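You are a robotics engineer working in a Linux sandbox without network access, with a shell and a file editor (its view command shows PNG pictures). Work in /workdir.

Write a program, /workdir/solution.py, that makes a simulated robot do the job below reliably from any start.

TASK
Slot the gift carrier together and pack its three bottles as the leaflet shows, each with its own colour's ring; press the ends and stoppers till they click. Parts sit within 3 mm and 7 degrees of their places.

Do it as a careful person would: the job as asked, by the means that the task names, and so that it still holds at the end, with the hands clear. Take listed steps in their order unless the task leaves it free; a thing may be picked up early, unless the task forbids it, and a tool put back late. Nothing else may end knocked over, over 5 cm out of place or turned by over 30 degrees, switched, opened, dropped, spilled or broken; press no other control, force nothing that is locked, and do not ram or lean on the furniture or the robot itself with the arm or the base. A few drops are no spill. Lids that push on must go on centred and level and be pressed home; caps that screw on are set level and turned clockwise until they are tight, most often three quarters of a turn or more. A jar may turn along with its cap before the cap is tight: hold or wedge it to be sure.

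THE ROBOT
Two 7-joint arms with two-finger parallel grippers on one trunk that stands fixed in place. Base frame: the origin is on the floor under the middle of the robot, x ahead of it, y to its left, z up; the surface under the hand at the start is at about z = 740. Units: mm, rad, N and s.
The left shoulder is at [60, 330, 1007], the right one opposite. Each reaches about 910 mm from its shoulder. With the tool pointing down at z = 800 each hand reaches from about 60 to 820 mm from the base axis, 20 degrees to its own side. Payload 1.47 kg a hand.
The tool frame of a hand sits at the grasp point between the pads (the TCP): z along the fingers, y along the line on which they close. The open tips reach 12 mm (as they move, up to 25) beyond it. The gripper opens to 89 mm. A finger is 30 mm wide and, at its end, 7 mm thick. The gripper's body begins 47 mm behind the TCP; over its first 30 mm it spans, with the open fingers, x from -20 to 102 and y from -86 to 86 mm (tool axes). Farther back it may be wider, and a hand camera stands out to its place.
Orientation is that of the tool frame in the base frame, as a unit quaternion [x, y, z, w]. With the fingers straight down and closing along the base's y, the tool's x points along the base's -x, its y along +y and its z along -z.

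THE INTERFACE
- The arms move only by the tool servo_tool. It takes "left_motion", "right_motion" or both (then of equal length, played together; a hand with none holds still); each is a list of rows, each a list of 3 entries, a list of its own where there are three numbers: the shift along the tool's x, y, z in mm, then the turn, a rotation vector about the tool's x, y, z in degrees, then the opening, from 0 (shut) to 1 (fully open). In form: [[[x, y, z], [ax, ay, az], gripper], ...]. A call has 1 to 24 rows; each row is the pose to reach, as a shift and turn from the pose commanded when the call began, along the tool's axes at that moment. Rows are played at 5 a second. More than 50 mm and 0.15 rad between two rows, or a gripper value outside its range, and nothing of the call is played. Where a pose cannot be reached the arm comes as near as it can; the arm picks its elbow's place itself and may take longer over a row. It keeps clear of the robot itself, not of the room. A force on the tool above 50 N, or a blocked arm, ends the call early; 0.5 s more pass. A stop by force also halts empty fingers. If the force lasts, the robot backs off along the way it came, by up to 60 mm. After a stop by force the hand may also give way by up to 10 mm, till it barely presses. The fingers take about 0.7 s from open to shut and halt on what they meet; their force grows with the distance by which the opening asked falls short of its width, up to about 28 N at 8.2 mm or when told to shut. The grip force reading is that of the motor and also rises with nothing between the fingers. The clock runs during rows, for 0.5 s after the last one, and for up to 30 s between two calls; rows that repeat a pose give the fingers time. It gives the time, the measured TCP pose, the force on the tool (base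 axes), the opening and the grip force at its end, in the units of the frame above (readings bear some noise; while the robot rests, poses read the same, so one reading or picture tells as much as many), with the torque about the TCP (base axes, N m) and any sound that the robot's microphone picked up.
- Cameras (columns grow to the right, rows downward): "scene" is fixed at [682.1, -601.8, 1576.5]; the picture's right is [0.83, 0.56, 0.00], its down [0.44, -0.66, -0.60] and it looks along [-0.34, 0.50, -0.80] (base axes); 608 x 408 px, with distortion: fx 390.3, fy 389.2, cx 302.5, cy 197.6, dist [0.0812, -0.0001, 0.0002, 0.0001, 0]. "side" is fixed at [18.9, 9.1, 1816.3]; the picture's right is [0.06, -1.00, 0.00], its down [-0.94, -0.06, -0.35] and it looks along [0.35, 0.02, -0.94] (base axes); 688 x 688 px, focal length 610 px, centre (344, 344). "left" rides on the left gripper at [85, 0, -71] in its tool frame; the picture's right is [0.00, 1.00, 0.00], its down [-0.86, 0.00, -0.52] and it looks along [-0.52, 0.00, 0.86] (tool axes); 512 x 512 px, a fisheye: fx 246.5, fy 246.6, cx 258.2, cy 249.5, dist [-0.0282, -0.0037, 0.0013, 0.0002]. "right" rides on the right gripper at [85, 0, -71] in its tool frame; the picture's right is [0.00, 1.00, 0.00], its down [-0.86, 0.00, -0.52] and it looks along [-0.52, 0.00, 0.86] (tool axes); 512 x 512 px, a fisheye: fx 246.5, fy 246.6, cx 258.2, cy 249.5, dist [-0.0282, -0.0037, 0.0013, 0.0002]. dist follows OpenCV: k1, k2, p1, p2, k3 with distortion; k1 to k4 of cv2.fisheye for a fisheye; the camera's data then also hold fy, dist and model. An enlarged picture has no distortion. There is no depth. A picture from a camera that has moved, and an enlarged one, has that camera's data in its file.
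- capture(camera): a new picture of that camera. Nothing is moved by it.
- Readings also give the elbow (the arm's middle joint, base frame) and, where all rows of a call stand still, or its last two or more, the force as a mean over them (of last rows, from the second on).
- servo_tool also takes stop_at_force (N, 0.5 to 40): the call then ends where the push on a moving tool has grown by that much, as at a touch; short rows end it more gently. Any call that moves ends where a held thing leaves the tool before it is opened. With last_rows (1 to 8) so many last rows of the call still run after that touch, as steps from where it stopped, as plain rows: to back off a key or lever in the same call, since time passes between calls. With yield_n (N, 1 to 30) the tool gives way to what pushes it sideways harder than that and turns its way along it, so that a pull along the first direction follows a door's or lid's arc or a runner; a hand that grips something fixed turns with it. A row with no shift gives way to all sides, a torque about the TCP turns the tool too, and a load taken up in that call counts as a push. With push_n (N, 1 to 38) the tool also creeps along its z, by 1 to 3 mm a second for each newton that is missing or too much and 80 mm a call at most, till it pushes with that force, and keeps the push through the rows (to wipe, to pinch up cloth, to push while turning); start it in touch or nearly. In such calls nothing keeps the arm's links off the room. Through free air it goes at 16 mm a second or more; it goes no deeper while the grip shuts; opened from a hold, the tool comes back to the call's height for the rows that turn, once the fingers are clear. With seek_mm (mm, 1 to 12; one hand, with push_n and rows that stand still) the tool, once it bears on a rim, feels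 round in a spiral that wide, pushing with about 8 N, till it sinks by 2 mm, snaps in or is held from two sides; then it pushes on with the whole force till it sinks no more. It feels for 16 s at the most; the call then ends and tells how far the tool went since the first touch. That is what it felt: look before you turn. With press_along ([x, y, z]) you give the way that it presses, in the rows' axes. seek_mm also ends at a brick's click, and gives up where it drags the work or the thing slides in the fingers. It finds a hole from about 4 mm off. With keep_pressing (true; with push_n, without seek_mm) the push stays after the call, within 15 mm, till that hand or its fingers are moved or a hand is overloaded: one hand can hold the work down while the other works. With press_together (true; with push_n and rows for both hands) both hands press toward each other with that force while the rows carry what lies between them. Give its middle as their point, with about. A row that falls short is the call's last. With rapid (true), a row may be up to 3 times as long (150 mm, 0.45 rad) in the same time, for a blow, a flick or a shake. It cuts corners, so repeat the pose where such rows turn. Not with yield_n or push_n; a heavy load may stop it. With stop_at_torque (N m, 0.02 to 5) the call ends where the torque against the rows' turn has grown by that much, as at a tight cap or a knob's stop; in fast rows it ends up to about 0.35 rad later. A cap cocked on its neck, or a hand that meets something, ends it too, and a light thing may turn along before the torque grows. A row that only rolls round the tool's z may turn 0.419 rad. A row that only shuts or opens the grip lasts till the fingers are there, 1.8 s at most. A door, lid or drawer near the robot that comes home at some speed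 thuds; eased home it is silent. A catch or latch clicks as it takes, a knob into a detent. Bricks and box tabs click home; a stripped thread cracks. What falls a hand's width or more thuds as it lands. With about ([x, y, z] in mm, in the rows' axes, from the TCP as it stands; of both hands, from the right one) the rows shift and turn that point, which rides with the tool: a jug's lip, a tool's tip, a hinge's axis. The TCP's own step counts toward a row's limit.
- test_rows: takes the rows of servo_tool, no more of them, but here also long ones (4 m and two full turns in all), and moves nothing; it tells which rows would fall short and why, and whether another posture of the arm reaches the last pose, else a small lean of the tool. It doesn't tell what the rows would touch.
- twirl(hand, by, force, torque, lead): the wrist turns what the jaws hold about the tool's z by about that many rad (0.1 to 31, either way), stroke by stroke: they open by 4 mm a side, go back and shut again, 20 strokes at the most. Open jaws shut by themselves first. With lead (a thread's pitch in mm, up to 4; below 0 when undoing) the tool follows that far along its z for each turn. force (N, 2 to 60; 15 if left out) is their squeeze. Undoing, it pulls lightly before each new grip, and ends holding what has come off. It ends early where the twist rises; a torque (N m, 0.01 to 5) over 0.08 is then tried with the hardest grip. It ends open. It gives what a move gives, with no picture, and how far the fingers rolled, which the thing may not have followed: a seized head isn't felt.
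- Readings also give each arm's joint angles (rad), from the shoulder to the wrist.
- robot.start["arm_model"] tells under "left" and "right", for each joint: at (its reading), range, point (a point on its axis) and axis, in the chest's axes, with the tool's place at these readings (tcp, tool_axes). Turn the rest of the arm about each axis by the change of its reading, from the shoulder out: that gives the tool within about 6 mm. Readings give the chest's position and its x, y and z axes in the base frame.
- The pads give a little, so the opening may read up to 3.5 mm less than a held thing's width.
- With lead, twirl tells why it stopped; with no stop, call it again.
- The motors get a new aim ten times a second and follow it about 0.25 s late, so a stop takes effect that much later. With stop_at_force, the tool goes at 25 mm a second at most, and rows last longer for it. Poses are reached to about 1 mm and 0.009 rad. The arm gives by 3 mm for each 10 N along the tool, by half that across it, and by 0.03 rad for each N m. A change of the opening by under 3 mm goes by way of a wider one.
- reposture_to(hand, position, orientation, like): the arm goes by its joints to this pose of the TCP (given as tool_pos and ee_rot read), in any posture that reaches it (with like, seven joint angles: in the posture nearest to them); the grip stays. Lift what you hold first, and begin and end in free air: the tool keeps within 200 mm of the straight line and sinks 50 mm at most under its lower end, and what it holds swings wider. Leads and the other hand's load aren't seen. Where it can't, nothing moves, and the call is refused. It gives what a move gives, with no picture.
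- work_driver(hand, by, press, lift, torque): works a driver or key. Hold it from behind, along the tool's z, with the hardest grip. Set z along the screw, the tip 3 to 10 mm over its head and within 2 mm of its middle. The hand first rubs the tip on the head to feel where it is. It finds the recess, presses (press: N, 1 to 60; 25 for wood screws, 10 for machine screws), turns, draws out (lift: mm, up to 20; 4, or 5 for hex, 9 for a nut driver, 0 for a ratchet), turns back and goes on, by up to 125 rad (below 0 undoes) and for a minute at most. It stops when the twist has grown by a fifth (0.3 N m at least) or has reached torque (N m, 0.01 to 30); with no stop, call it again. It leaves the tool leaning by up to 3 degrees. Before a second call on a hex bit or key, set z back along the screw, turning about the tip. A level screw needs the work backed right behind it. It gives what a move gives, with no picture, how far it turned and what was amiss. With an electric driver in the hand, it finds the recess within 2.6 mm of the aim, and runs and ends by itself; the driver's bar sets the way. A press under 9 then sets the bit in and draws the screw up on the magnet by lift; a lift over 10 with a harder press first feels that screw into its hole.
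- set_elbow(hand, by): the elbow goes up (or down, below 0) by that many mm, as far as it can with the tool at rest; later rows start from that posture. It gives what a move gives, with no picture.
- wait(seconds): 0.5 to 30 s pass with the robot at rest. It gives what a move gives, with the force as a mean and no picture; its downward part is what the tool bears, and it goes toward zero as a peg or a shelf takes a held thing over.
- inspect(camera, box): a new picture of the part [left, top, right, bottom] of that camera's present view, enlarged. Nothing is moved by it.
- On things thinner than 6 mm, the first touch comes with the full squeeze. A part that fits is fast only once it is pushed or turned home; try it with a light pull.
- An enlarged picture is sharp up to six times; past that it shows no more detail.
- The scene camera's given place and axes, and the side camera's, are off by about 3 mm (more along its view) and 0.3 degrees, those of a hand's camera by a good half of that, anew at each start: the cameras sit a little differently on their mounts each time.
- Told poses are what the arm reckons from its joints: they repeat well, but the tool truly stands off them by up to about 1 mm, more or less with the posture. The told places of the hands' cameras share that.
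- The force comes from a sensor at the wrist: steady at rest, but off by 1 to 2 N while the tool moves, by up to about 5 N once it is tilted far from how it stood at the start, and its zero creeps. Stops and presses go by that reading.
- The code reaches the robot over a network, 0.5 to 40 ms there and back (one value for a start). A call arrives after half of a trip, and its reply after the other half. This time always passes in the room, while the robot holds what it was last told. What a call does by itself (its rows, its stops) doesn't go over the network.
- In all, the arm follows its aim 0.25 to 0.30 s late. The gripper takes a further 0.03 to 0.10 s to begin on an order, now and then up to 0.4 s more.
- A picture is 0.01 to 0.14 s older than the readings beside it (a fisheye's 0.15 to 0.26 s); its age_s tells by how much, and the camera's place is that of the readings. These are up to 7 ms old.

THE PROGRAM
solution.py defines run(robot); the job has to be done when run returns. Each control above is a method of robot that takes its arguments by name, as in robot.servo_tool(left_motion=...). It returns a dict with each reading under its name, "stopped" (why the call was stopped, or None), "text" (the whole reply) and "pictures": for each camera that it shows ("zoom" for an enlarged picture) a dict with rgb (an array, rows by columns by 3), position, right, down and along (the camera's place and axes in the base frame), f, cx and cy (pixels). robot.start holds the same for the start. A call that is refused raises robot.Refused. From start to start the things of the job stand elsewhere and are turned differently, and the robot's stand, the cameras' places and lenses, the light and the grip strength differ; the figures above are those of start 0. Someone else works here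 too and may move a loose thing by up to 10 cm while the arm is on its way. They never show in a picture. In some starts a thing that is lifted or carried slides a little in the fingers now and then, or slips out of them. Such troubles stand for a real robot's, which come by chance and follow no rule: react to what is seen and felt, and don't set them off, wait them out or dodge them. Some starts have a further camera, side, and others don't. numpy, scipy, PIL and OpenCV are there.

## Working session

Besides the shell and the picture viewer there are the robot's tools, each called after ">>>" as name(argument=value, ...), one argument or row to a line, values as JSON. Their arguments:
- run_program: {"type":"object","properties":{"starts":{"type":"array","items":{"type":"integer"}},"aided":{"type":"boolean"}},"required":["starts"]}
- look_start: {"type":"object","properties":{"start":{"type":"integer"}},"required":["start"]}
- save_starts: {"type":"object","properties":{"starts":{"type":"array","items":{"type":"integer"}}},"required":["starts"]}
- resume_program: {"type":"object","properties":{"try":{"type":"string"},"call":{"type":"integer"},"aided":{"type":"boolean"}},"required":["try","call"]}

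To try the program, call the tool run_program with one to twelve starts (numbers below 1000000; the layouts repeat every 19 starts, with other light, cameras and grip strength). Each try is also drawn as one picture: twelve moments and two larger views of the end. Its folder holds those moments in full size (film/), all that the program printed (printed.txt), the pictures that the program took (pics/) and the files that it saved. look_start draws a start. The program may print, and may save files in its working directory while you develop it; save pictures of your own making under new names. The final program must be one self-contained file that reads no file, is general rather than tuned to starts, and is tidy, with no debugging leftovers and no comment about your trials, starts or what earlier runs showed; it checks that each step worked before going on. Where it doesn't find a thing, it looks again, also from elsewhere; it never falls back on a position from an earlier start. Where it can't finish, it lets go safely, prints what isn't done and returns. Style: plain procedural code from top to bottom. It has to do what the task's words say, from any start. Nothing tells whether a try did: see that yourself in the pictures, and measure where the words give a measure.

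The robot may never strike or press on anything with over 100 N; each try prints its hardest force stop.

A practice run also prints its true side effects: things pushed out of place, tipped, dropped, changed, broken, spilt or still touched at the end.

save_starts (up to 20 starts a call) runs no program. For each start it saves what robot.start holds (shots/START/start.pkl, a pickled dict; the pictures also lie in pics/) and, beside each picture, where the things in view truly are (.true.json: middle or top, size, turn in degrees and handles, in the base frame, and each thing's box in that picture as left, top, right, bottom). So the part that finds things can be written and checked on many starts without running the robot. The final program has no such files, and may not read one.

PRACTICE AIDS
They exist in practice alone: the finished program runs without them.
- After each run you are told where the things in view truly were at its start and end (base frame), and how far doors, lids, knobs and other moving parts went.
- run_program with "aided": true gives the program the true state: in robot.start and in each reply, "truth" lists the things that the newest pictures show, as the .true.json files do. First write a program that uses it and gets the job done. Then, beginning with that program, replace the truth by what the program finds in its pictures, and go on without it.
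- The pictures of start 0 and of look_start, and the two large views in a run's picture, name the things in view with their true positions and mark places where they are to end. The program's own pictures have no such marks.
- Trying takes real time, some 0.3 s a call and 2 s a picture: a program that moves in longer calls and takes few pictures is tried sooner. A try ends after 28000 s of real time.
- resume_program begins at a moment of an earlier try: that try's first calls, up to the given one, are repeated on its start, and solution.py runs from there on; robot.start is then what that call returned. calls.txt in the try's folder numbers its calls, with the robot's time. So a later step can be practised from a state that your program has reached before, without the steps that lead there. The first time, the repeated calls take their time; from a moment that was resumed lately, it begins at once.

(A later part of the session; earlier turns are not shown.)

```bash
cd /workdir && cat src/c_find.py src/d_plan.py
```

```text
# ---------------------------------------------------------------- finding the things

KIT = [("end", "light", 79, 100, 0), ("end", "light", 79, 52, 0), ("divider", "dark", 79, 4, 0),
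       ("divider", "dark", 79, -42, 0), ("side", "light", -76, 0, 90), ("side", "light", -121, 0, 90)]
WANTED = ([("floor", "dark", 1)] + [("bottle", colour, 1) for colour in BOTTLE_ORDER]
          + [("ring", colour, 1) for colour in BOTTLE_ORDER]
          + [("stopper", "dark", 3), ("peg", "green", 2), ("end", "light", 2), ("side", "light", 2),
             ("divider", "dark", 2), ("bar", "dark", 1)])
ROUND = ("bottle", "ring", "stopper", "peg")
LEAST_SCORE = {"floor": 2.3, "bottle": 1.85, "ring": 2.0, "stopper": 2.35, "peg": 2.0, "end": 2.1, "side": 2.3,
               "divider": 2.4, "bar": 2.3}


def of_kind(things, kind, colour=None):
    return [thing for thing in things if thing["kind"] == kind and colour in (None, thing["colour"])]


def table_extent(views):
    """Near, far, right and left edge of the table top."""
    area, gap = (0, 1300, -1000, 1000), 5.0
    share = cv2.blur(plane_maps(views, area, TABLE, "table", gap)[0][0], (3, 3)) > 0.3
    _, labels, stats, _ = cv2.connectedComponentsWithStats(share.astype(np.uint8))
    share = np.isin(labels, 1 + np.flatnonzero(stats[1:, 4] > 0.15 * stats[1:, 4].max()))
    xs, ys = np.flatnonzero(share.sum(1) > 30), np.flatnonzero(share.sum(0) > 30)
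    return np.array([area[0] + gap * xs[0], area[0] + gap * xs[-1], area[2] + gap * ys[0], area[2] + gap * ys[-1]])


def ground_under(things, point):
    for tray_ in of_kind(things, "parts tray") + of_kind(things, "bottle tray"):
        if (np.abs(carry(inverse(tray_["pose"]), point)[:2]) < [146, 127]).all():
            return TRAY_FLOOR
    return TABLE


def stand_on_ground(thing, things):
    thing["pose"] = standing(*thing["pose"][:2, 3], ground_under(things, thing["pose"][:3, 3]), yaw_of(thing["pose"]))


def settle(thing, things, slack=0.0):
    """Lifts a thing out of the ground; lays a fallen one flat on it if it nearly is."""
    ground = ground_under(things, middle_of(thing)[0])
    if fallen(thing):
        frame = thing["pose"] @ inverse(LIES[thing["kind"]])
        flat = standing(*frame[:2, 3], ground, yaw_of(frame)) @ LIES[thing["kind"]]
        if np.abs(carry(flat - thing["pose"], SHAPES[thing["kind"]]["edges"][:, :3])[:, 2]).max() < 2.5:
            thing["pose"] = flat
    lowest = carry(thing["pose"], SHAPES[thing["kind"]]["edges"][:, :3])[:, 2].min()
    thing["pose"] = shift(z=max(0.0, ground - slack - lowest)) @ thing["pose"]


def find_leaflet(views, area):
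    for score, pose in search(views, "leaflet", "paper", area, [TABLE], np.arange(-40, 41, 2), 1):
        leaflet = new_thing("leaflet", "paper", pose @ shift(-20) @ LEAFLET_LEAN)
        if score + measure([leaflet], views, [], (6, 6, 2, 0.5, 1, 2)) > 1.1:
            return [leaflet]
    return []


def find_trays(views, area, things):
    """Both trays, and the plates that stand in the holders of one of them."""
    places = search(views, "parts tray", "grey", area, [TABLE], np.arange(-30, 31, 2), 12)
    trials = []
    for score, pose in places:
        group = [new_thing("parts tray", "grey", pose)]
        group += [new_thing(kind, colour, pose @ standing(x, y, 6, yaw)) for kind, colour, x, y, yaw in KIT]
        if score > 0.55 and all(np.abs(pose - trial[1][0]["pose"])[:2, 3].max() > 12 for trial in trials):
            trials.append((measure(group, views, things + group, (8, 8, 0.5, 0.1, 0.1, 2)), group))
    found = []
    if trials and max(trial[0] for trial in trials) > 0.3:
        group = max(trials, key=lambda trial: trial[0])[1]
        found = group[:1] + [plate_ for plate_ in group[1:]
                             if measure([plate_], views, things + group, (1, 1, 0.5, 0.2, 0.2, 0.5)) > 0.3]
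    for score, pose in places:
        if score > 0.6 and all(np.abs(pose - tray_["pose"])[:2, 3].max() > 230 for tray_ in found[:1]):
            found.append(new_thing("bottle tray", "grey", pose))
            measure(found[-1:], views, things + found, (5, 3, 0.5, 0.1, 0.1, 1))
            break
    return found


def overlaps(thing, other):
    points = carry(thing["pose"], SHAPES[thing["kind"]]["edges"][:, :3])
    points = carry(inverse(other["pose"]), points + 0.3 * (middle_of(thing)[0] - points))
    solids = SHAPES[other["kind"]]["solids"]
    offsets = np.abs(points[:, None] - solids[:, :3])
    offsets[..., 0] = np.where(solids[:, 6] > 0, np.hypot(offsets[..., 0], offsets[..., 1]), offsets[..., 0])
    return (offsets < solids[:, 3:6]).all(2).any(1).mean() > 0.25


def standing_guesses(views, kind, colour, area, things, count):
    yaws = [0] if kind in ROUND else np.arange(0, 180, {"floor": 3, "end": 6, "divider": 5}.get(kind, 2))
    bases = {"bar": [TABLE + 2, TABLE + 14], "floor": [TABLE]}.get(kind, [TABLE + 3])
    for score, pose in search(views, kind, colour, area, bases, yaws, count + (2 if kind in ROUND else 6)):
        thing = new_thing(kind, colour, pose)
        if kind == "bar":
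            spread = (3, 3, 5, 1, 1.5, 1.5)
        else:
            stand_on_ground(thing, things)
            spread = (3, 3, 1.5, 0.1, 0.1, 0.1 if kind in ROUND else 2)
        yield score + 2 * measure([thing], views, things, spread), thing


def fallen_guesses(views, kind, colour, area, things, count):
    yaws = np.arange(0, 180, 10 if kind in ROUND else 3)
    spread = (3, 3, 5, 1, 1.5, 1.5) if kind == "bar" else (3, 3, 4, 4, 0.1, 8) if kind in ROUND else (3, 3, 5, 4, 4, 2)
    for score, pose in search(views, "fallen " + kind, colour, area, [TABLE + 2, TABLE + 14], yaws, count + 5):
        for frame in (pose, pose @ turn(z=180)):
            thing = new_thing(kind, colour, frame @ LIES[kind])
            yield score + 2 * measure([thing], views, things, spread, frame) - 0.35, thing


def find_kind(views, kind, colour, area, things, count):
    """Up to that many things of the kind that are not yet among the things, the plainest first."""
    solid, trials, found = [other for other in things if "tray" not in other["kind"]], [], []
    for guesses in (standing_guesses, fallen_guesses)[:1 + (kind in LIES)]:
        if kind == "bar" or sum(score > LEAST_SCORE[kind] + 0.7 for score, _ in found) < count:
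            trials += [(score + colour_share(thing, views, things), thing)
                       for score, thing in guesses(views, kind, colour, area, things, count)]
            found = []
            for score, thing in sorted(trials, key=lambda trial: -trial[0]):
                settle(thing, things)
                others = solid + [other for _, other in found]
                if score > LEAST_SCORE[kind] and not any(overlaps(thing, other) for other in others):
                    found.append((score, thing))
    log('  find', colour, kind, [f'{s:.2f}{"F" * int(fallen(t))}' for s, t in sorted(trials, key=lambda t: -t[0])[:count + 3]], [at(t) for _, t in found[:count]])  #dev
    return [thing for _, thing in found[:count]]


def missing_from(things):
    return [(kind, colour, count - len(of_kind(things, kind, colour))) for kind, colour, count in WANTED
            if len(of_kind(things, kind, colour)) < count]


def find_things(views, table, things, only=None):
    """Adds to the things what they lack and the views show."""
    area = table + [4, -80, 10, -10]
    if not of_kind(things, "leaflet"):
        things += find_leaflet(views, area)
    for leaflet in of_kind(things, "leaflet"):
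        views = [mask_out(view, SHAPES["leaflet"]["solids"], leaflet["pose"], 0) for view in views]
    if not only and not of_kind(things, "parts tray") + of_kind(things, "bottle tray"):
        things += find_trays(views, area, things)
    for kind, colour, count in missing_from(things):
        if only in (None, kind):
            things += find_kind(views, kind, colour, area, things, count)


# ---------------------------------------------------------------- room to move
# The room is a map of heights. Copy n of it has everything grown by n cells.

MAP_CORNER, MAP_SIZE = np.array([-200.0, -1000.0]), (750, 1000)
SKINS = {kind: surface_points(shape["solids"], 1.4) for kind, shape in SHAPES.items()}
LOADS = {kind: surface_points(shape["solids"], 12.0) for kind, shape in SHAPES.items()}
CRUISE = 915.0
FINGERS_DOWN = np.diag([1.0, -1.0, -1.0, 1.0])


def map_cells(points):
    return tuple(np.clip(np.round((points[..., :2] - MAP_CORNER) / GRID).astype(int), 0, np.array(MAP_SIZE) - 1).T)


def room_maps(cell, without=()):
    heights = np.full(MAP_SIZE, cell["unseen"], np.float32)
    for thing in cell["things"]:
        if thing["state"] != "held" and not any(thing is other for other in without):
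            points = carry(thing["pose"], SKINS[thing["kind"]])
            np.maximum.at(heights, map_cells(points), points[:, 2].astype(np.float32))
    back, left = map_cells(cell["table"][[1, 3]])
    heights[back:], heights[:, left:] = 3000, 3000
    for shoulder in SHOULDER.values():
        cv2.circle(heights, [int(index) for index in map_cells(shoulder)[::-1]], int(95 / GRID), 1150, -1)
    maps = [heights]
    for level in range(12):
        grown = cv2.dilate(maps[-1], cv2.getStructuringElement((cv2.MORPH_RECT, cv2.MORPH_CROSS)[level % 2], (3, 3)))
        maps.append(grown + np.float32(GRID / 4) * (grown > TRAY_FLOOR + 2))
    return np.array(maps)


def clearance(maps, points):
    rows, columns = map_cells(points)
    return GRID * ((points[:, 2] > maps[:, rows, columns]).all(1).sum() - 1)


@lru_cache(None)
def hand_points(*widths):
    solids = [hand_solids(width) for width in widths]
    points = np.concatenate([surface_points(solids[0][:6], 9.0)]
                            + [surface_points(each[[6, 7, 11, 12]], 4.0) for each in solids]
                            + [surface_points(each[[8, 9, 10, 13, 14, 15]], 8.0) for each in solids])
    return points[(points[:, 2] > -112) | (np.abs(points[:, 0]) > 30)]


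def tool_over(point, heading, tilt=0.0):
    """The tool with its camera toward the heading and its fingers leaning that way by the tilt."""
    return standing(*point, heading) @ turn(y=-tilt) @ FINGERS_DOWN


def bearing_from(hand, point):
    return np.degrees(np.arctan2(*(point[:2] - SHOULDER[hand][:2])[::-1]))


def arm_joints(hand, tool):
    """The wrist, the elbow at its highest, and how much farther the arm could stretch."""
    shoulder, fingers = SHOULDER[hand], tool[:3, 2]
    flange = tool[:3, 3] - 247 * fingers
    outward = (flange - shoulder) * [1, 1, 0]
    wrist = flange - 76 * unit(outward - outward @ fingers * fingers)
    span, line = np.linalg.norm(wrist - shoulder), unit(wrist - shoulder)
    along = (297.7 ** 2 - 351.2 ** 2 + span ** 2) / (2 * span)
    elbow = shoulder + along * line + np.sqrt(max(297.7 ** 2 - along ** 2, 0)) * unit(UP - line[2] * line)
    folded = min((wrist - shoulder) @ unit(outward) - 110, span - 120,
                 np.linalg.norm((flange - shoulder * [1, -1, 1])[:2]) - 270)
    return wrist, elbow, min(649 - span, folded)


def arm_points(hand, tool):
    wrist, elbow, _ = arm_joints(hand, tool)
    angles = np.arange(12) * np.pi / 6
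    sleeve = np.concatenate([np.c_[42 * np.cos(angles), 42 * np.sin(angles), np.full(12, z)] for z in (-150, -200, -250)])
    outer = unit(np.cross(UP, wrist - SHOULDER[hand])) * OUTWARD[hand]
    parts, asides = np.meshgrid(np.linspace(0, 0.8, 10), [-55, -20, 20, 55, 90, 120])
    drops = np.where(np.abs(asides) < 30, 55, 35)
    forearm = wrist + parts[..., None] * (elbow - wrist) + asides[..., None] * outer - drops[..., None] * UP
    points = np.concatenate([carry(tool, sleeve), forearm.reshape(-1, 3)])
    return points[np.linalg.norm((points - SHOULDER[hand])[:, :2], axis=1) > 130]


def height_needed(maps, hand, tool, points):
    """How high the tool must be to pass here, with these points that ride with it."""
    points = np.concatenate([carry(tool, points), arm_points(hand, tool)])
    return tool[2, 3] + (maps[-1][map_cells(points)] + 14 - points[:, 2]).max()


def at_height(pose, height):
    return shift(z=height - pose[2, 3]) @ pose


def station_cost(maps, hand, tool, points):
    """How awkward it is to hold the tool there; infinite where it cannot be."""
    wrist, elbow, spare = arm_joints(hand, tool)
    roll = abs(wrap(yaw_of(tool) - bearing_from(hand, tool[:3, 3] - 247 * tool[:3, 2])))
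    if spare < 14 or roll > 152:
        return np.inf
    room, arm_room = clearance(maps, carry(tool, points)), clearance(maps, arm_points(hand, tool))
    if room < 2 or arm_room < 6:
        return np.inf
    bend = np.degrees(np.arccos(unit(wrist - elbow) @ tool[:3, 2]))
    crossing = max(0.0, -OUTWARD[hand] * tool[1, 3]) / 250
    return 10 / room + 30 / arm_room + 40 / spare + (roll / 150) ** 4 + max(0.0, 28 - bend) / 8 + crossing


def route(maps, hand, start, goal, points, roll=None, least=5):
    """Poses that lead from start to goal, over everything and round the shoulder; None if there are none."""
    ends = []
    for pose in (start, goal):
        bearing = bearing_from(hand, pose[:3, 3])
        ends.append(np.r_[bearing, np.linalg.norm((pose[:3, 3] - SHOULDER[hand])[:2]), pose[2, 3],
                          wrap(yaw_of(pose) - bearing), untwist(turn(z=-yaw_of(pose)) @ pose @ FINGERS_DOWN)[3:]])
    if roll is not None:
        ends[0][3] = roll + wrap(ends[0][3] - roll)
    change = ends[1] - ends[0]
    best = np.inf, None
    for pull, lateness in product((0, 70, -70, 150, -150, 250), (1, 3, 1 / 3)):
        length = np.linalg.norm((goal - start)[:2, 3]) * 1.2 + 3 * abs(pull) + 4 * np.abs(change[3:]).max()
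        poses = []
        for part in np.linspace(0, 1, int(length / 16) + 2):
            bearing, radius, height = ends[0][:3] + part * change[:3]
            turned = 1 - (1 - part) ** (1 / lateness) if lateness < 1 else part ** lateness
            radius -= pull * min(1.0, 4 * part, 4 * (1 - part))
            heading, *lean = ends[0][3:] + turned * change[3:]
            poses.append(standing(*SHOULDER[hand][:2], height, bearing) @ standing(radius, 0, 0, heading)
                         @ turn(*lean) @ FINGERS_DOWN)
        needs = np.array([max(pose[2, 3], height_needed(maps, hand, pose, points)) for pose in poses])
        needs = np.maximum(needs, np.maximum(np.r_[needs[1:], 0], np.r_[0, needs[:-1]]))
        needs = np.minimum(np.maximum.accumulate(needs), np.maximum.accumulate(needs[::-1])[::-1])
        lowest = max(pose[2, 3] - carry(pose, points)[:, 2].min() for pose in (start, goal))
        for cruise in (CRUISE + lowest, CRUISE + lowest - 70, 0):
            raised = [at_height(pose, max(height, cruise)) for pose, height in zip(poses, needs)]
            spare = min(arm_joints(hand, pose)[2] for pose in raised)
            if spare > 20:
                break
        cost = 60 / spare + needs.max() / 200 + abs(pull) / 150 + 0.3 * (lateness != 1)
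        if spare > least and cost < best[0]:
            best = cost, raised
        if spare > 40 and needs.max() < 1200:
            break
    return best[1]


# ---------------------------------------------------------------- grips and places
# A hold says how a thing sits in the fingers. A plan is a hold with a hand and its ways to pick and to put.

# For each kind: its width, the height of the fingertips on it, and the places along it.
GRIPS = {"end": (9.0, 174.0, [0]), "side": (6.0, 24.0, [-23, -3]), "divider": (6.0, 24.0, [0]),
         "bottle": (26.0, 131.0, [0]), "ring": (46.0, 2.0, [0]), "stopper": (27.5, 13.5, [0]),
         "peg": (13.0, 23.0, [0]), "bar": (16.0, 2.0, [0, -45, 45, -90, 90])}
# For each kind as it lies fallen: its width, the hand's heading, the fingertips' heights and their places.
FALLEN_GRIPS = {"end": (44.0, 90, [1.5, 3.5], [(0, -13), (0, 10), (0, -30)]),
                "side": (50.0, 0, [1.3, 2.8], [(60, 0), (-60, 0)]),
                "divider": (52.0, 0, [1.3, 2.8], [(36, 0), (-36, 0)]),
                "bar": (12.0, 0, [6.0, 9.0], [(0, 0), (50, 0), (-50, 0), (100, 0), (-100, 0)]),
                "bottle": (54.0, 90, [13.0], [(0, 0), (0, 20)]),
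                "stopper": (17.6, 90, [6.0], [(0, 25.5)]), "peg": (6.0, 90, [2.0], [(0, 27)])}
TILTS = {0: 0.0, 14: 2.0, 27: 4.0, 38: 7.0, -14: 3.0, -27: 6.0}
BAR_TRAVEL = 236.0


def grip_pose(kind, along, tilt):
    """The tool in the thing's frame. A leaning finger's low corner stays near the same height."""
    width, tips, _ = GRIPS[kind]
    corner = np.sign(tilt) * min(10.0, abs(tilt) / 2) * (kind in ("ring", "stopper", "peg", "bar"))
    tips += (15.5 - abs(corner)) * np.sin(np.radians(abs(tilt))) * (corner != 0) * 0.8
    return tool_over((along, 0, tips), 0, tilt) @ shift(corner, 0, -finger_reach(width))


def holds_for(kind, lying=False, alongs=None):
    if lying:
        (width, heading, heights, spots), turns = FALLEN_GRIPS[kind], [0]
        grips = [(inverse(LIES[kind]) @ tool_over((*spot, height), heading + flip) @ shift(z=-finger_reach(width)),
                  2 * (height - heights[0]) + np.hypot(*spot) / 50)
                 for height, spot, flip in product(heights, spots, (0, 180))]
    else:
        width, turns = GRIPS[kind][0], range(0, 360, 15 if kind in ROUND else 180)
        grips = [(grip_pose(kind, along, tilt), TILTS[tilt] + abs(along) / 100)
                 for tilt, along in product(TILTS, alongs or GRIPS[kind][2])]
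    return [{"kind": kind, "width": width, "grip": grip, "turns": turns, "cost": cost} for grip, cost in grips]


def loaded_points(hold):
    return np.concatenate([hand_points(hold["width"])[::3], carry(inverse(hold["grip"]), LOADS[hold["kind"]])])


def rise_cost(maps, hand, tool, points):
    spare = arm_joints(hand, at_height(tool, max(tool[2, 3] + 40, height_needed(maps, hand, tool, points))))[2]
    return 15 / spare if spare > 8 else np.inf


def cheapest(options):
    return min(options, key=lambda option: option[0], default=(np.inf, None))


def best_pick(maps, hand, thing, hold):
    width, options = hold["width"], []
    load = hand_points(width) if thing["state"] == "shown" else loaded_points(hold)
    for angle in hold["turns"]:
        tool = thing["pose"] @ turn(z=angle) @ hold["grip"]
        for gap, extra in ((16.0, 0.0), (8.0, 1.5)):
            cost = station_cost(maps, hand, tool, hand_points(width + gap, width)) + extra
            if cost < np.inf:
                options.append((cost + rise_cost(maps, hand, tool, load), {"turn": angle, "opening": width + gap}))
    return cheapest(options)


def best_place(maps, hand, hold, place):
    """A place holds the thing's pose there, the gate's offset from that, and heights to let go at."""
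    grip, fingers, load, options = hold["grip"], hand_points(hold["width"] + 7), loaded_points(hold), []
    for angle in hold["turns"]:
        seat = place["pose"] @ turn(z=angle)
        gate = shift(*(place["pose"][:3, :3] @ place["gate"])) @ seat
        if place.get("threaded"):
            stages = [seat @ shift(np.sign(grip[0, 3]) * back) for back in np.linspace(0, BAR_TRAVEL, 7)]
            gate = stages[-1] @ shift(np.sign(grip[0, 3]) * 15)
            cost = max(station_cost(maps, hand, stage @ grip, fingers[fingers[:, 2] < -15]) for stage in stages)
            options.append((cost + rise_cost(maps, hand, gate @ grip, load), {"seat": seat, "gate": gate, "drop": 0}))
        for drop in place["drops"]:
            cost = station_cost(maps, hand, shift(z=drop) @ seat @ grip, fingers) + (drop - place["drops"][0]) / 10
            if cost < np.inf:
                cost += rise_cost(maps, hand, gate @ grip, load) + place.get("shun", np.zeros(3)) @ (seat @ grip)[:3, 0]
                options.append((cost, {"seat": seat, "gate": gate, "drop": drop}))
    return cheapest(options)


def plan_move(cell, thing, place, helper=None):
    """The least awkward way to take the thing to the place, or None. A helper is a hand that holds it up."""
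    if fallen(thing) and not fallen(place):
        return plan_handover(cell, thing, place)
    maps, options = room_maps(cell, [thing]), []
    pick_maps = room_maps(dict(cell, things=cell["things"] + [helper]), [thing]) if helper else maps
    place_maps = room_maps(cell, [thing] + place["beside"]) if place.get("beside") else maps
    hands = [hand for hand in HANDS if not helper or hand != helper["hand"]]
    for hold, hand in product(holds_for(thing["kind"], fallen(thing), place.get("alongs")), hands):
        if any(option["cost"] < hold["cost"] + 3.5 for option in options):
            continue
        cost, take = best_pick(pick_maps, hand, thing, hold)
        if cost < np.inf:
            more, put = best_place(place_maps, hand, hold, place)
            if more < np.inf:
                options.append(dict(hold, **take, **put, cost=hold["cost"] + cost + more, hand=hand))
    for plan in sorted(options, key=lambda option: option["cost"])[:8]:
        start = shift(z=30) @ thing["pose"] @ turn(z=plan["turn"]) @ plan["grip"]
        if route(maps, plan["hand"], start, plan["gate"] @ plan["grip"], loaded_points(plan), least=11):
            return plan
    return None


def showing_poses(maps, hand, hold):
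    """Where a hand may be ready with a fallen thing, fingers down, and then show it upright to the other hand."""
    facing, load, options = turn(z=90 - 90 * OUTWARD[hand]), loaded_points(hold), []
    for x, y in product((390, 470), (0, 70, -70)):
        ready, shown = facing @ turn(x=90) @ hold["grip"], facing @ hold["grip"]
        ready[:3, 3], shown[:3, 3] = (x, y + 250 * OUTWARD[hand], CRUISE), (x, y, CRUISE)
        swing = [ready @ twist(part * untwist(inverse(ready) @ shown)) for part in np.linspace(0, 1, 7)]
        height = max(CRUISE + 30, max(height_needed(maps, hand, pose, load) for pose in swing) + 10)
        ready, shown = at_height(ready, height), at_height(shown, height)
        options.append((station_cost(maps, hand, ready, load) + height / 60 + abs(y) / 100, ready, shown))
    return [poses for cost, *poses in sorted(options, key=lambda option: option[0])[:3] if cost < np.inf]


def plan_handover(cell, thing, place):
    """A plan for the hand that takes over a fallen thing, with the plan for its helper in it; or None."""
    maps, options = room_maps(cell, [thing]), []
    for hand, hold in product(HANDS, holds_for(thing["kind"], True)):
        cost, take = best_pick(maps, hand, thing, hold)
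        if cost < np.inf:
            options.append(dict(hold, **take, cost=hold["cost"] + cost, hand=hand))
    for first in sorted(options, key=lambda option: option["cost"]):
        for ready, shown in showing_poses(maps, first["hand"], first):
            upright = dict(thing, pose=shown @ inverse(first["grip"]), state="shown")
            world = dict(cell, things=[upright if other is thing else other for other in cell["things"]])
            plan = plan_move(world, upright, place, dict(new_thing("hand", None, shown), hand=first["hand"]))
            if plan:
                return dict(plan, cost=plan["cost"] + first["cost"], helper=dict(first, ready=ready, shown=shown))
    return None


def can_take(cell, thing):
    maps = room_maps(cell, [thing])
    return any(best_pick(maps, hand, thing, hold)[0] < np.inf
               for hold, hand in product(holds_for(thing["kind"], fallen(thing)), HANDS))


def can_place(cell, kind, place):
    maps = room_maps(cell, place.get("beside", []))
    hands = HANDS[:1] if kind in ("end", "divider") else HANDS
    return any(best_place(maps, hand, hold, place)[0] < np.inf
               for hold, hand in product(holds_for(kind, False, place.get("alongs")), hands))


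def room_on_ground(cell, maps, kind, pose):
    """The room round such a thing if it lay there; below zero where it could not."""
    points = carry(pose, LOADS[kind])
    ground = points[:, 2].min()
    points = points[points[:, 2] < ground + 30] * [1, 1, 0] + (ground + 2.5) * UP
    near, _, right, _ = cell["table"]
    if points[:, 0].min() < near + 8 or points[:, 1].min() < right + 8 or maps[0][map_cells(points)].min() < ground - 3:
        return -GRID
    return clearance(maps, points)


def distance_to_carrier(floor, points):
    return np.linalg.norm(np.maximum(np.abs(carry(inverse(floor["pose"]), points)[:, :2]) - [112, 46], 0), axis=1).min()


def free_spots(cell, thing, floors):
    """Poses in which to set the thing down as it is, away from the carrier, the handiest first."""
    kind, maps, spots = thing["kind"], room_maps(cell, [thing]), []
    near, _, right, left = cell["table"]
    lie, apart = LIES[kind] if fallen(thing) else np.eye(4), 130 if kind == "bottle" else 75
    corners = [max(near + 40, 280), right + 40, 0], [720, left - 130, 360]
    for x, y, yaw in np.random.default_rng(0).uniform(*corners, (5000, 3)):
        pose = standing(x, y, ground_under(cell["things"], (x, y, 0)), yaw) @ lie
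        room = room_on_ground(cell, maps, kind, pose)
        if room >= 16 and all(distance_to_carrier(floor, carry(pose, LOADS[kind])) > apart for floor in floors):
            spots.append((np.hypot(x - 480, 0.6 * y) + 12 * (24 - room), pose))
    chosen = []
    for _, pose in sorted(spots, key=lambda spot: spot[0]):
        if len(chosen) < 30 and all(np.linalg.norm((pose - other)[:2, 3]) > 35 for other in chosen):
            chosen.append(pose)
    return chosen


def carrier_steps():
    """Kind, colour and pose on the floor of each part, in the leaflet's order."""
    cells = dict(zip(BOTTLE_ORDER, (62.4, 0.0, -62.4)))
    outer_first = sorted(cells, key=lambda colour: -abs(cells[colour]))
    return ([("end", "light", standing(x, 0, 5, 90)) for x in (94.5, -94.5)]
            + [("side", "light", standing(0, y, 23.5)) for y in (31, -31)]
            + [("divider", "dark", standing(x, 0, 33.5, 90)) for x in (31.25, -31.25)]
            + [("bottle", colour, standing(cells[colour], 0, 16)) for colour in outer_first]
            + [("ring", colour, standing(cells[colour], 0, 124)) for colour in cells]
            + [("stopper", "dark", standing(x, 0, 154)) for x in cells.values()]
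            + [("bar", "dark", standing(0, 0, 192))]
            + [("peg", "green", standing(x, 0, 186)) for x in (106.6, -106.6)])


def place_on_carrier(things, kind, seat):
    floor = of_kind(things, "floor")[0]["pose"]
    inward = inverse(seat)[:3, :3] @ [-np.sign(seat[0, 3]), 0, 0]
    place = {"pose": floor @ seat, "gate": np.array([0.0, 0.0, 35.0]), "drops": [0.0]}
    if kind == "side":
        place["gate"] = np.array([0.0, 16 * np.sign(seat[1, 3]), 76.0])
    if kind == "divider":
        place.update(gate=31 * inward + 62 * UP, beside=[end for end in of_kind(things, "end") if end["state"] == "set"])
    if kind == "bottle":
        place["gate"] = 30 * inward + 95 * UP
    if kind == "ring":
        place.update(gate=8 * inward + 65 * UP, drops=[5.0, 12.0, 20.0])
    if kind == "bar":
        place.update(threaded=True, alongs=[-117, 117], drops=[])
    if kind == "peg":
        place.update(gate=45 * UP - 8 * inward, drops=[9.0, 11.5], shun=floor[:3, :3] @ inward)
    return place


def plan_step(cell, kind, colour, seat):
    """The best plan for a step, and the loose thing that it takes."""
    place = place_on_carrier(cell["things"], kind, seat)
    loose = [thing for thing in of_kind(cell["things"], kind, colour) if thing["state"] == "loose"]
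    plans = [(plan_move(cell, thing, place), thing) for thing in loose]
    return min(plans, key=lambda option: option[0]["cost"] if option[0] else np.inf, default=(None, None))


def rehearse(cell):
    """Goes through the rest of the job in thought. Yields each step that has no plan: its world, thing and place."""
    world = dict(cell, things=[dict(thing, real=thing) for thing in cell["things"]])
    for kind, colour, seat in cell["steps"]:
        plan, thing = plan_step(world, kind, colour, seat)
        place = place_on_carrier(world["things"], kind, seat)
        if thing and not plan:
            yield world, thing, place
        if thing:
            thing.update(pose=place["pose"], state="set")
```

```bash
cd /workdir && cat src/e_move.py
```

```text
# ---------------------------------------------------------------- moving
# The cell is a dict of all that is known: the robot, its last reply, the things and each hand's state.

WIDEST = 88.8


def call(cell, control, **arguments):
    reply = getattr(cell["robot"], control)(**arguments)
    cell["reply"].update(reply)
    return reply


def tool_pose(cell, hand):
    pose = shift(*cell["reply"][hand + "_tool_pos"])
    pose[:3, :3] = Rotation.from_quat(cell["reply"][hand + "_ee_rot"]).as_matrix()
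    return pose


def grip_width(cell, hand):
    return cell["reply"][hand + "_grip_width"]


def holds_width(cell, hand, width):
    return -3.8 < grip_width(cell, hand) - width < 2.5


def still_held(cell, hand):
    return holds_width(cell, hand, cell["held"][hand]["width"])


def follow_hand(cell, hand):
    held = cell["held"][hand]
    if held:
        held["pose"] = tool_pose(cell, hand) @ inverse(held["grip"])


def play(cell, hand, poses, **limits):
    """Sends the poses as rows; True if the tool got to the last one."""
    opening = float(np.clip(cell["opening"][hand] / WIDEST, 0, 1))
    for first in range(0, len(poses), 24):
        back, batch = inverse(cell["aim"][hand]), poses[first:first + 24]
        rows = [[six[:3].tolist(), six[3:].tolist(), opening] for six in (untwist(back @ pose) for pose in batch)]
        reply = call(cell, "servo_tool", **{hand + "_motion": rows}, **limits)
        cell["clicked"] |= "snap" in reply["text"] or "click" in reply["text"]
        follow_hand(cell, hand)
        lag = untwist(inverse(batch[-1]) @ tool_pose(cell, hand))
        logcall(cell, hand, rows, limits, lag)  #dev
        if reply["stopped"] or np.linalg.norm(lag[:3]) > 12 or np.linalg.norm(lag[3:]) > 4:
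            cell["aim"][hand] = tool_pose(cell, hand)
            return False
        at_rest = first + 24 >= len(poses) and not limits
        cell["aim"][hand] = batch[-1] @ twist(0.25 * at_rest * lag)
    return True


def along_path(start, waypoints, stride):
    """Evenly spaced poses from the start through the waypoints."""
    corners = [start] + list(waypoints)
    steps = [untwist(inverse(first) @ second) for first, second in zip(corners, corners[1:])]
    marks = np.cumsum([0] + [max(np.linalg.norm(step[:3]) / stride, np.linalg.norm(step[3:]) / 7.5, 1e-6)
                             for step in steps])
    poses = []
    for mark in np.linspace(0, marks[-1], int(marks[-1]) + 2)[1:]:
        index = min(np.searchsorted(marks, mark), len(steps)) - 1
        poses.append(corners[index] @ twist(steps[index] * (mark - marks[index]) / (marks[index + 1] - marks[index])))
    return poses


def move(cell, hand, *waypoints, stride=25.0, rest=1, **limits):
    poses = along_path(cell["aim"][hand], waypoints, stride)
    return play(cell, hand, poses + poses[-1:] * rest, **limits)


def set_fingers(cell, hand, opening):
    cell["opening"][hand] = opening
    play(cell, hand, [cell["aim"][hand]] * 4)


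def riding_points(cell, hand):
    held = cell["held"][hand]
    if held:
        return loaded_points(held)
    return hand_points(round(grip_width(cell, hand) / 10) * 10.0, round(cell["opening"][hand] / 10) * 10.0)[::2]


def raise_elbow(cell, hand):
    sag = arm_joints(hand, tool_pose(cell, hand))[1][2] - cell["reply"][hand + "_elbow"][2]
    if sag > 15:
        call(cell, "set_elbow", hand=hand, by=float(sag))
        log('   elbow', hand, round(sag), cell["reply"][hand + "_elbow"])  #dev


def fly(cell, hand, goal, descend=True):
    """Takes the hand up, over everything and down to the goal; True if it got there."""
    maps = room_maps(cell)
    for _ in range(2):
        roll = OUTWARD[hand] * np.degrees(cell["reply"][hand + "_joint angles"][6])
        poses = route(maps, hand, cell["aim"][hand], goal, riding_points(cell, hand), roll)
        if not poses:
            log('   NO ROUTE', hand, goal[:3, 3])  #dev
            return False
        rise = along_path(cell["aim"][hand], poses[:1], 35.0)
        if poses[0][2, 3] > cell["aim"][hand][2, 3] + 3:
            rise += rise[-1:]
        over = along_path(poses[0], poses[1:], 40.0)
        there = poses[-1][2, 3] < goal[2, 3] + 5
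        if play(cell, hand, rise + over + [goal if there else poses[-1]] * 2):
            raise_elbow(cell, hand)
            return there or not descend or move(cell, hand, goal, rest=2)
        if cell["held"][hand] and not still_held(cell, hand):
            break
        raise_elbow(cell, hand)
    return False


def park(cell, hand):
    aside = min(cell["table"][3] - 215, 430) if hand == "left" else -450
    if not cell["parked"][hand]:
        cell["parked"][hand] = fly(cell, hand, tool_over((340, aside, 1130), 0))


def travel(cell, hand, goal, descend=True):
    park(cell, HANDS[hand == "left"])
    cell["parked"][hand] = False
    return fly(cell, hand, goal, descend)


# ---------------------------------------------------------------- looking

MOUNT = shift(85, 0, -71.2) @ turn(y=-31.17) @ turn(z=90)
WIDE_BOX = [116, 110, 396, 390]


def view_of(cell, hand, picture):
    tool = tool_pose(cell, hand)
    view = {"rgb": picture["rgb"].astype(np.float32), "hand": hand, "tool": tool, "pose": tool @ cell["mount"][hand],
            "focal": np.array([picture["f"], picture.get("fy", picture["f"])]), "table": cell["tint"].get(hand),
            "centre": np.array([picture["cx"], picture["cy"]]), "dist": picture.get("dist", [0, 0]),
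            "model": picture.get("model"), "clear": np.ones(picture["rgb"].shape[:2], bool)}
    keepview(view, grip_width(cell, hand))  #dev
    gripper = np.delete(hand_solids(grip_width(cell, hand)), [3, 4, 5], 0)
    return mask_out(view, gripper, tool, 0.3 if hand in cell["trued"] else 2.5)


def look(cell, hand, points=None):
    """An enlarged picture from the hand's camera: of the points, or else of all before it."""
    box_ = WIDE_BOX
    if points is not None:
        lens = dict(cell["lens"][hand], pose=tool_pose(cell, hand) @ cell["mount"][hand])
        pixels = np.clip(project(lens, points), 60, 450)
        middle, half = (pixels.min(0) + pixels.max(0)) / 2, np.clip(np.ptp(pixels, axis=0).max() / 2 + 10, 45, 150)
        middle = np.clip(middle, 60 + half, 450 - half)
        box_ = [int(value) for value in (*(middle - half), *(middle + half))]
    return view_of(cell, hand, call(cell, "inspect", camera=hand, box=box_)["pictures"]["zoom"])


def around(point, radius):
    return point + radius * np.r_[np.eye(3)[:2], -np.eye(3)[:2]]


def outline_of(thing):
    return carry(thing["pose"], LOADS[thing["kind"]])


def look_down_at(cell, x, y, heading=0.0):
    hand = "left" if y > 0 else "right"
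    camera = tool_over((0, 0, 0), heading, 31)
    goal = shift(*(np.array([max(x, 420), y, 1210]) - carry(camera, MOUNT[:3, 3]))) @ camera
    while arm_joints(hand, goal)[2] < 30 and goal[0, 3] > 440:
        goal = shift(-15, 0.02 * (SHOULDER[hand][1] - y)) @ goal
    cell["opening"][hand] = WIDEST
    return [look(cell, hand)] if travel(cell, hand, goal) else []


def true_camera(cell, hand, floor):
    """Finds how the camera really sits on the hand, from pictures of the floor taken all round."""
    offset = (floor["pose"][:3, 3] - SHOULDER[hand]) * [1, 1, 0]
    spot = SHOULDER[hand] + unit(offset) * min(np.linalg.norm(offset), 600)
    maps, views, cell["opening"][hand] = room_maps(cell), [], WIDEST
    for roll in (115, 0, -115):
        high = tool_over((*spot[:2], 1060), bearing_from(hand, spot) + roll)
        low = at_height(high, max(830, height_needed(maps, hand, high, hand_points(WIDEST))))
        if travel(cell, hand, high):
            views.append(look(cell, hand, outline_of(floor)))
            if low[2, 3] < 1010 and move(cell, hand, low, stride=40.0, rest=2):
                views.append(look(cell, hand, outline_of(floor)))
    if len(views) > 2:
        others = [thing for thing in cell["things"] if thing is not floor]
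        seen = dict(floor, base=TABLE)
        measure([seen], views, others, (4, 4, 0.5, 0.1, 0.1, 1.5))
        cell["mount"][hand] = true_mount(cell["mount"][hand], views, [seen], others)
        cell["trued"].append(hand)
        log('  mount', hand, untwist(inverse(MOUNT) @ cell["mount"][hand]), at(seen), [round(v["tool"][2, 3]) for v in views])  #dev
    return views


def search_table(cell, views, only=None):
    """Finds what is missing in the views, and looks from further places while anything still is."""
    near, _, right, left = cell["table"]
    for depth, heading, columns in ((None, 0, 0), (280, 0, 4), (130, 35, 5), (420, -35, 5)):
        for y in np.linspace(left - 270, right + 190, columns):
            views += look_down_at(cell, near + depth, y, heading)
        views[:] = [dict(view, pose=view["tool"] @ cell["mount"][view["hand"]]) for view in views]
        if views:
            find_things(views, cell["table"], cell["things"], only)
        if not [lack for lack in missing_from(cell["things"]) if only in (None, lack[0])]:
            return True
    return False


def survey(cell):
    """Learns where the table and the things are, and how the cameras sit."""
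    wide = []
    for hand in HANDS:
        move(cell, hand, at_height(cell["aim"][hand], max(cell["aim"][hand][2, 3], 1060)))
    for hand in HANDS:
        fly(cell, hand, tool_over((400, OUTWARD[hand] * 215, 1105), 0, 31))
        wide.append(view_of(cell, hand, call(cell, "capture", camera=hand)["pictures"][hand]))
        cell["lens"][hand] = wide[-1]
        wide[-1]["table"] = cell["tint"][hand] = table_colour(wide[-1:])
    near, _, right, left = cell["table"] = table_extent(wide)
    log('table', cell["table"], cell["tint"])  #dev
    views = []
    columns = np.linspace(left - 290, right + 210, 4)
    for column, depth in ((0, 120), (0, 380), (1, 380), (1, 120), (3, 120), (3, 380), (2, 380), (2, 120)):
        views += look_down_at(cell, near + depth, columns[column])
    for hand in HANDS:
        own = [view for view in views + wide if view["hand"] == hand]
        cell["tint"][hand] = table_colour(own)
        for view in own:
            view["table"] = cell["tint"][hand]
    find_things(views, cell["table"], cell["things"])
    if not missing_from(cell["things"]) or search_table(cell, views, "floor"):
        tall = [lack for lack in missing_from(cell["things"]) if lack[0] in ("end", "bottle")]
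        cell["unseen"] = 965.0 if tall else 800.0
        for hand in HANDS[::-1]:
            views += true_camera(cell, hand, of_kind(cell["things"], "floor")[0])
    cell["things"], cell["unseen"] = of_kind(cell["things"], "leaflet"), 965.0
    complete = search_table(cell, views)
    cell["unseen"] = TABLE
    log('world', [(t["kind"], at(t)) for t in cell["things"] if t["kind"] not in ROUND])  #dev
    return complete


def new_cell(robot):
    cell = {"robot": robot, "reply": dict(robot.start), "things": [], "unseen": 1000.0, "clicked": False, "trued": [],
            "lens": {}, "tint": {}, "mount": dict.fromkeys(HANDS, MOUNT), "held": dict.fromkeys(HANDS),
            "opening": dict.fromkeys(HANDS, 0.0), "parked": dict.fromkeys(HANDS, False),
            "steps": carrier_steps(), "rearranged": True, "clearings": 0}
    cell["aim"] = {hand: tool_pose(cell, hand) for hand in HANDS}
    cell["table"] = np.array([200.0, 890.0, -750.0, max(530.0, cell["aim"]["left"][1, 3] + 125)])
    return cell
```

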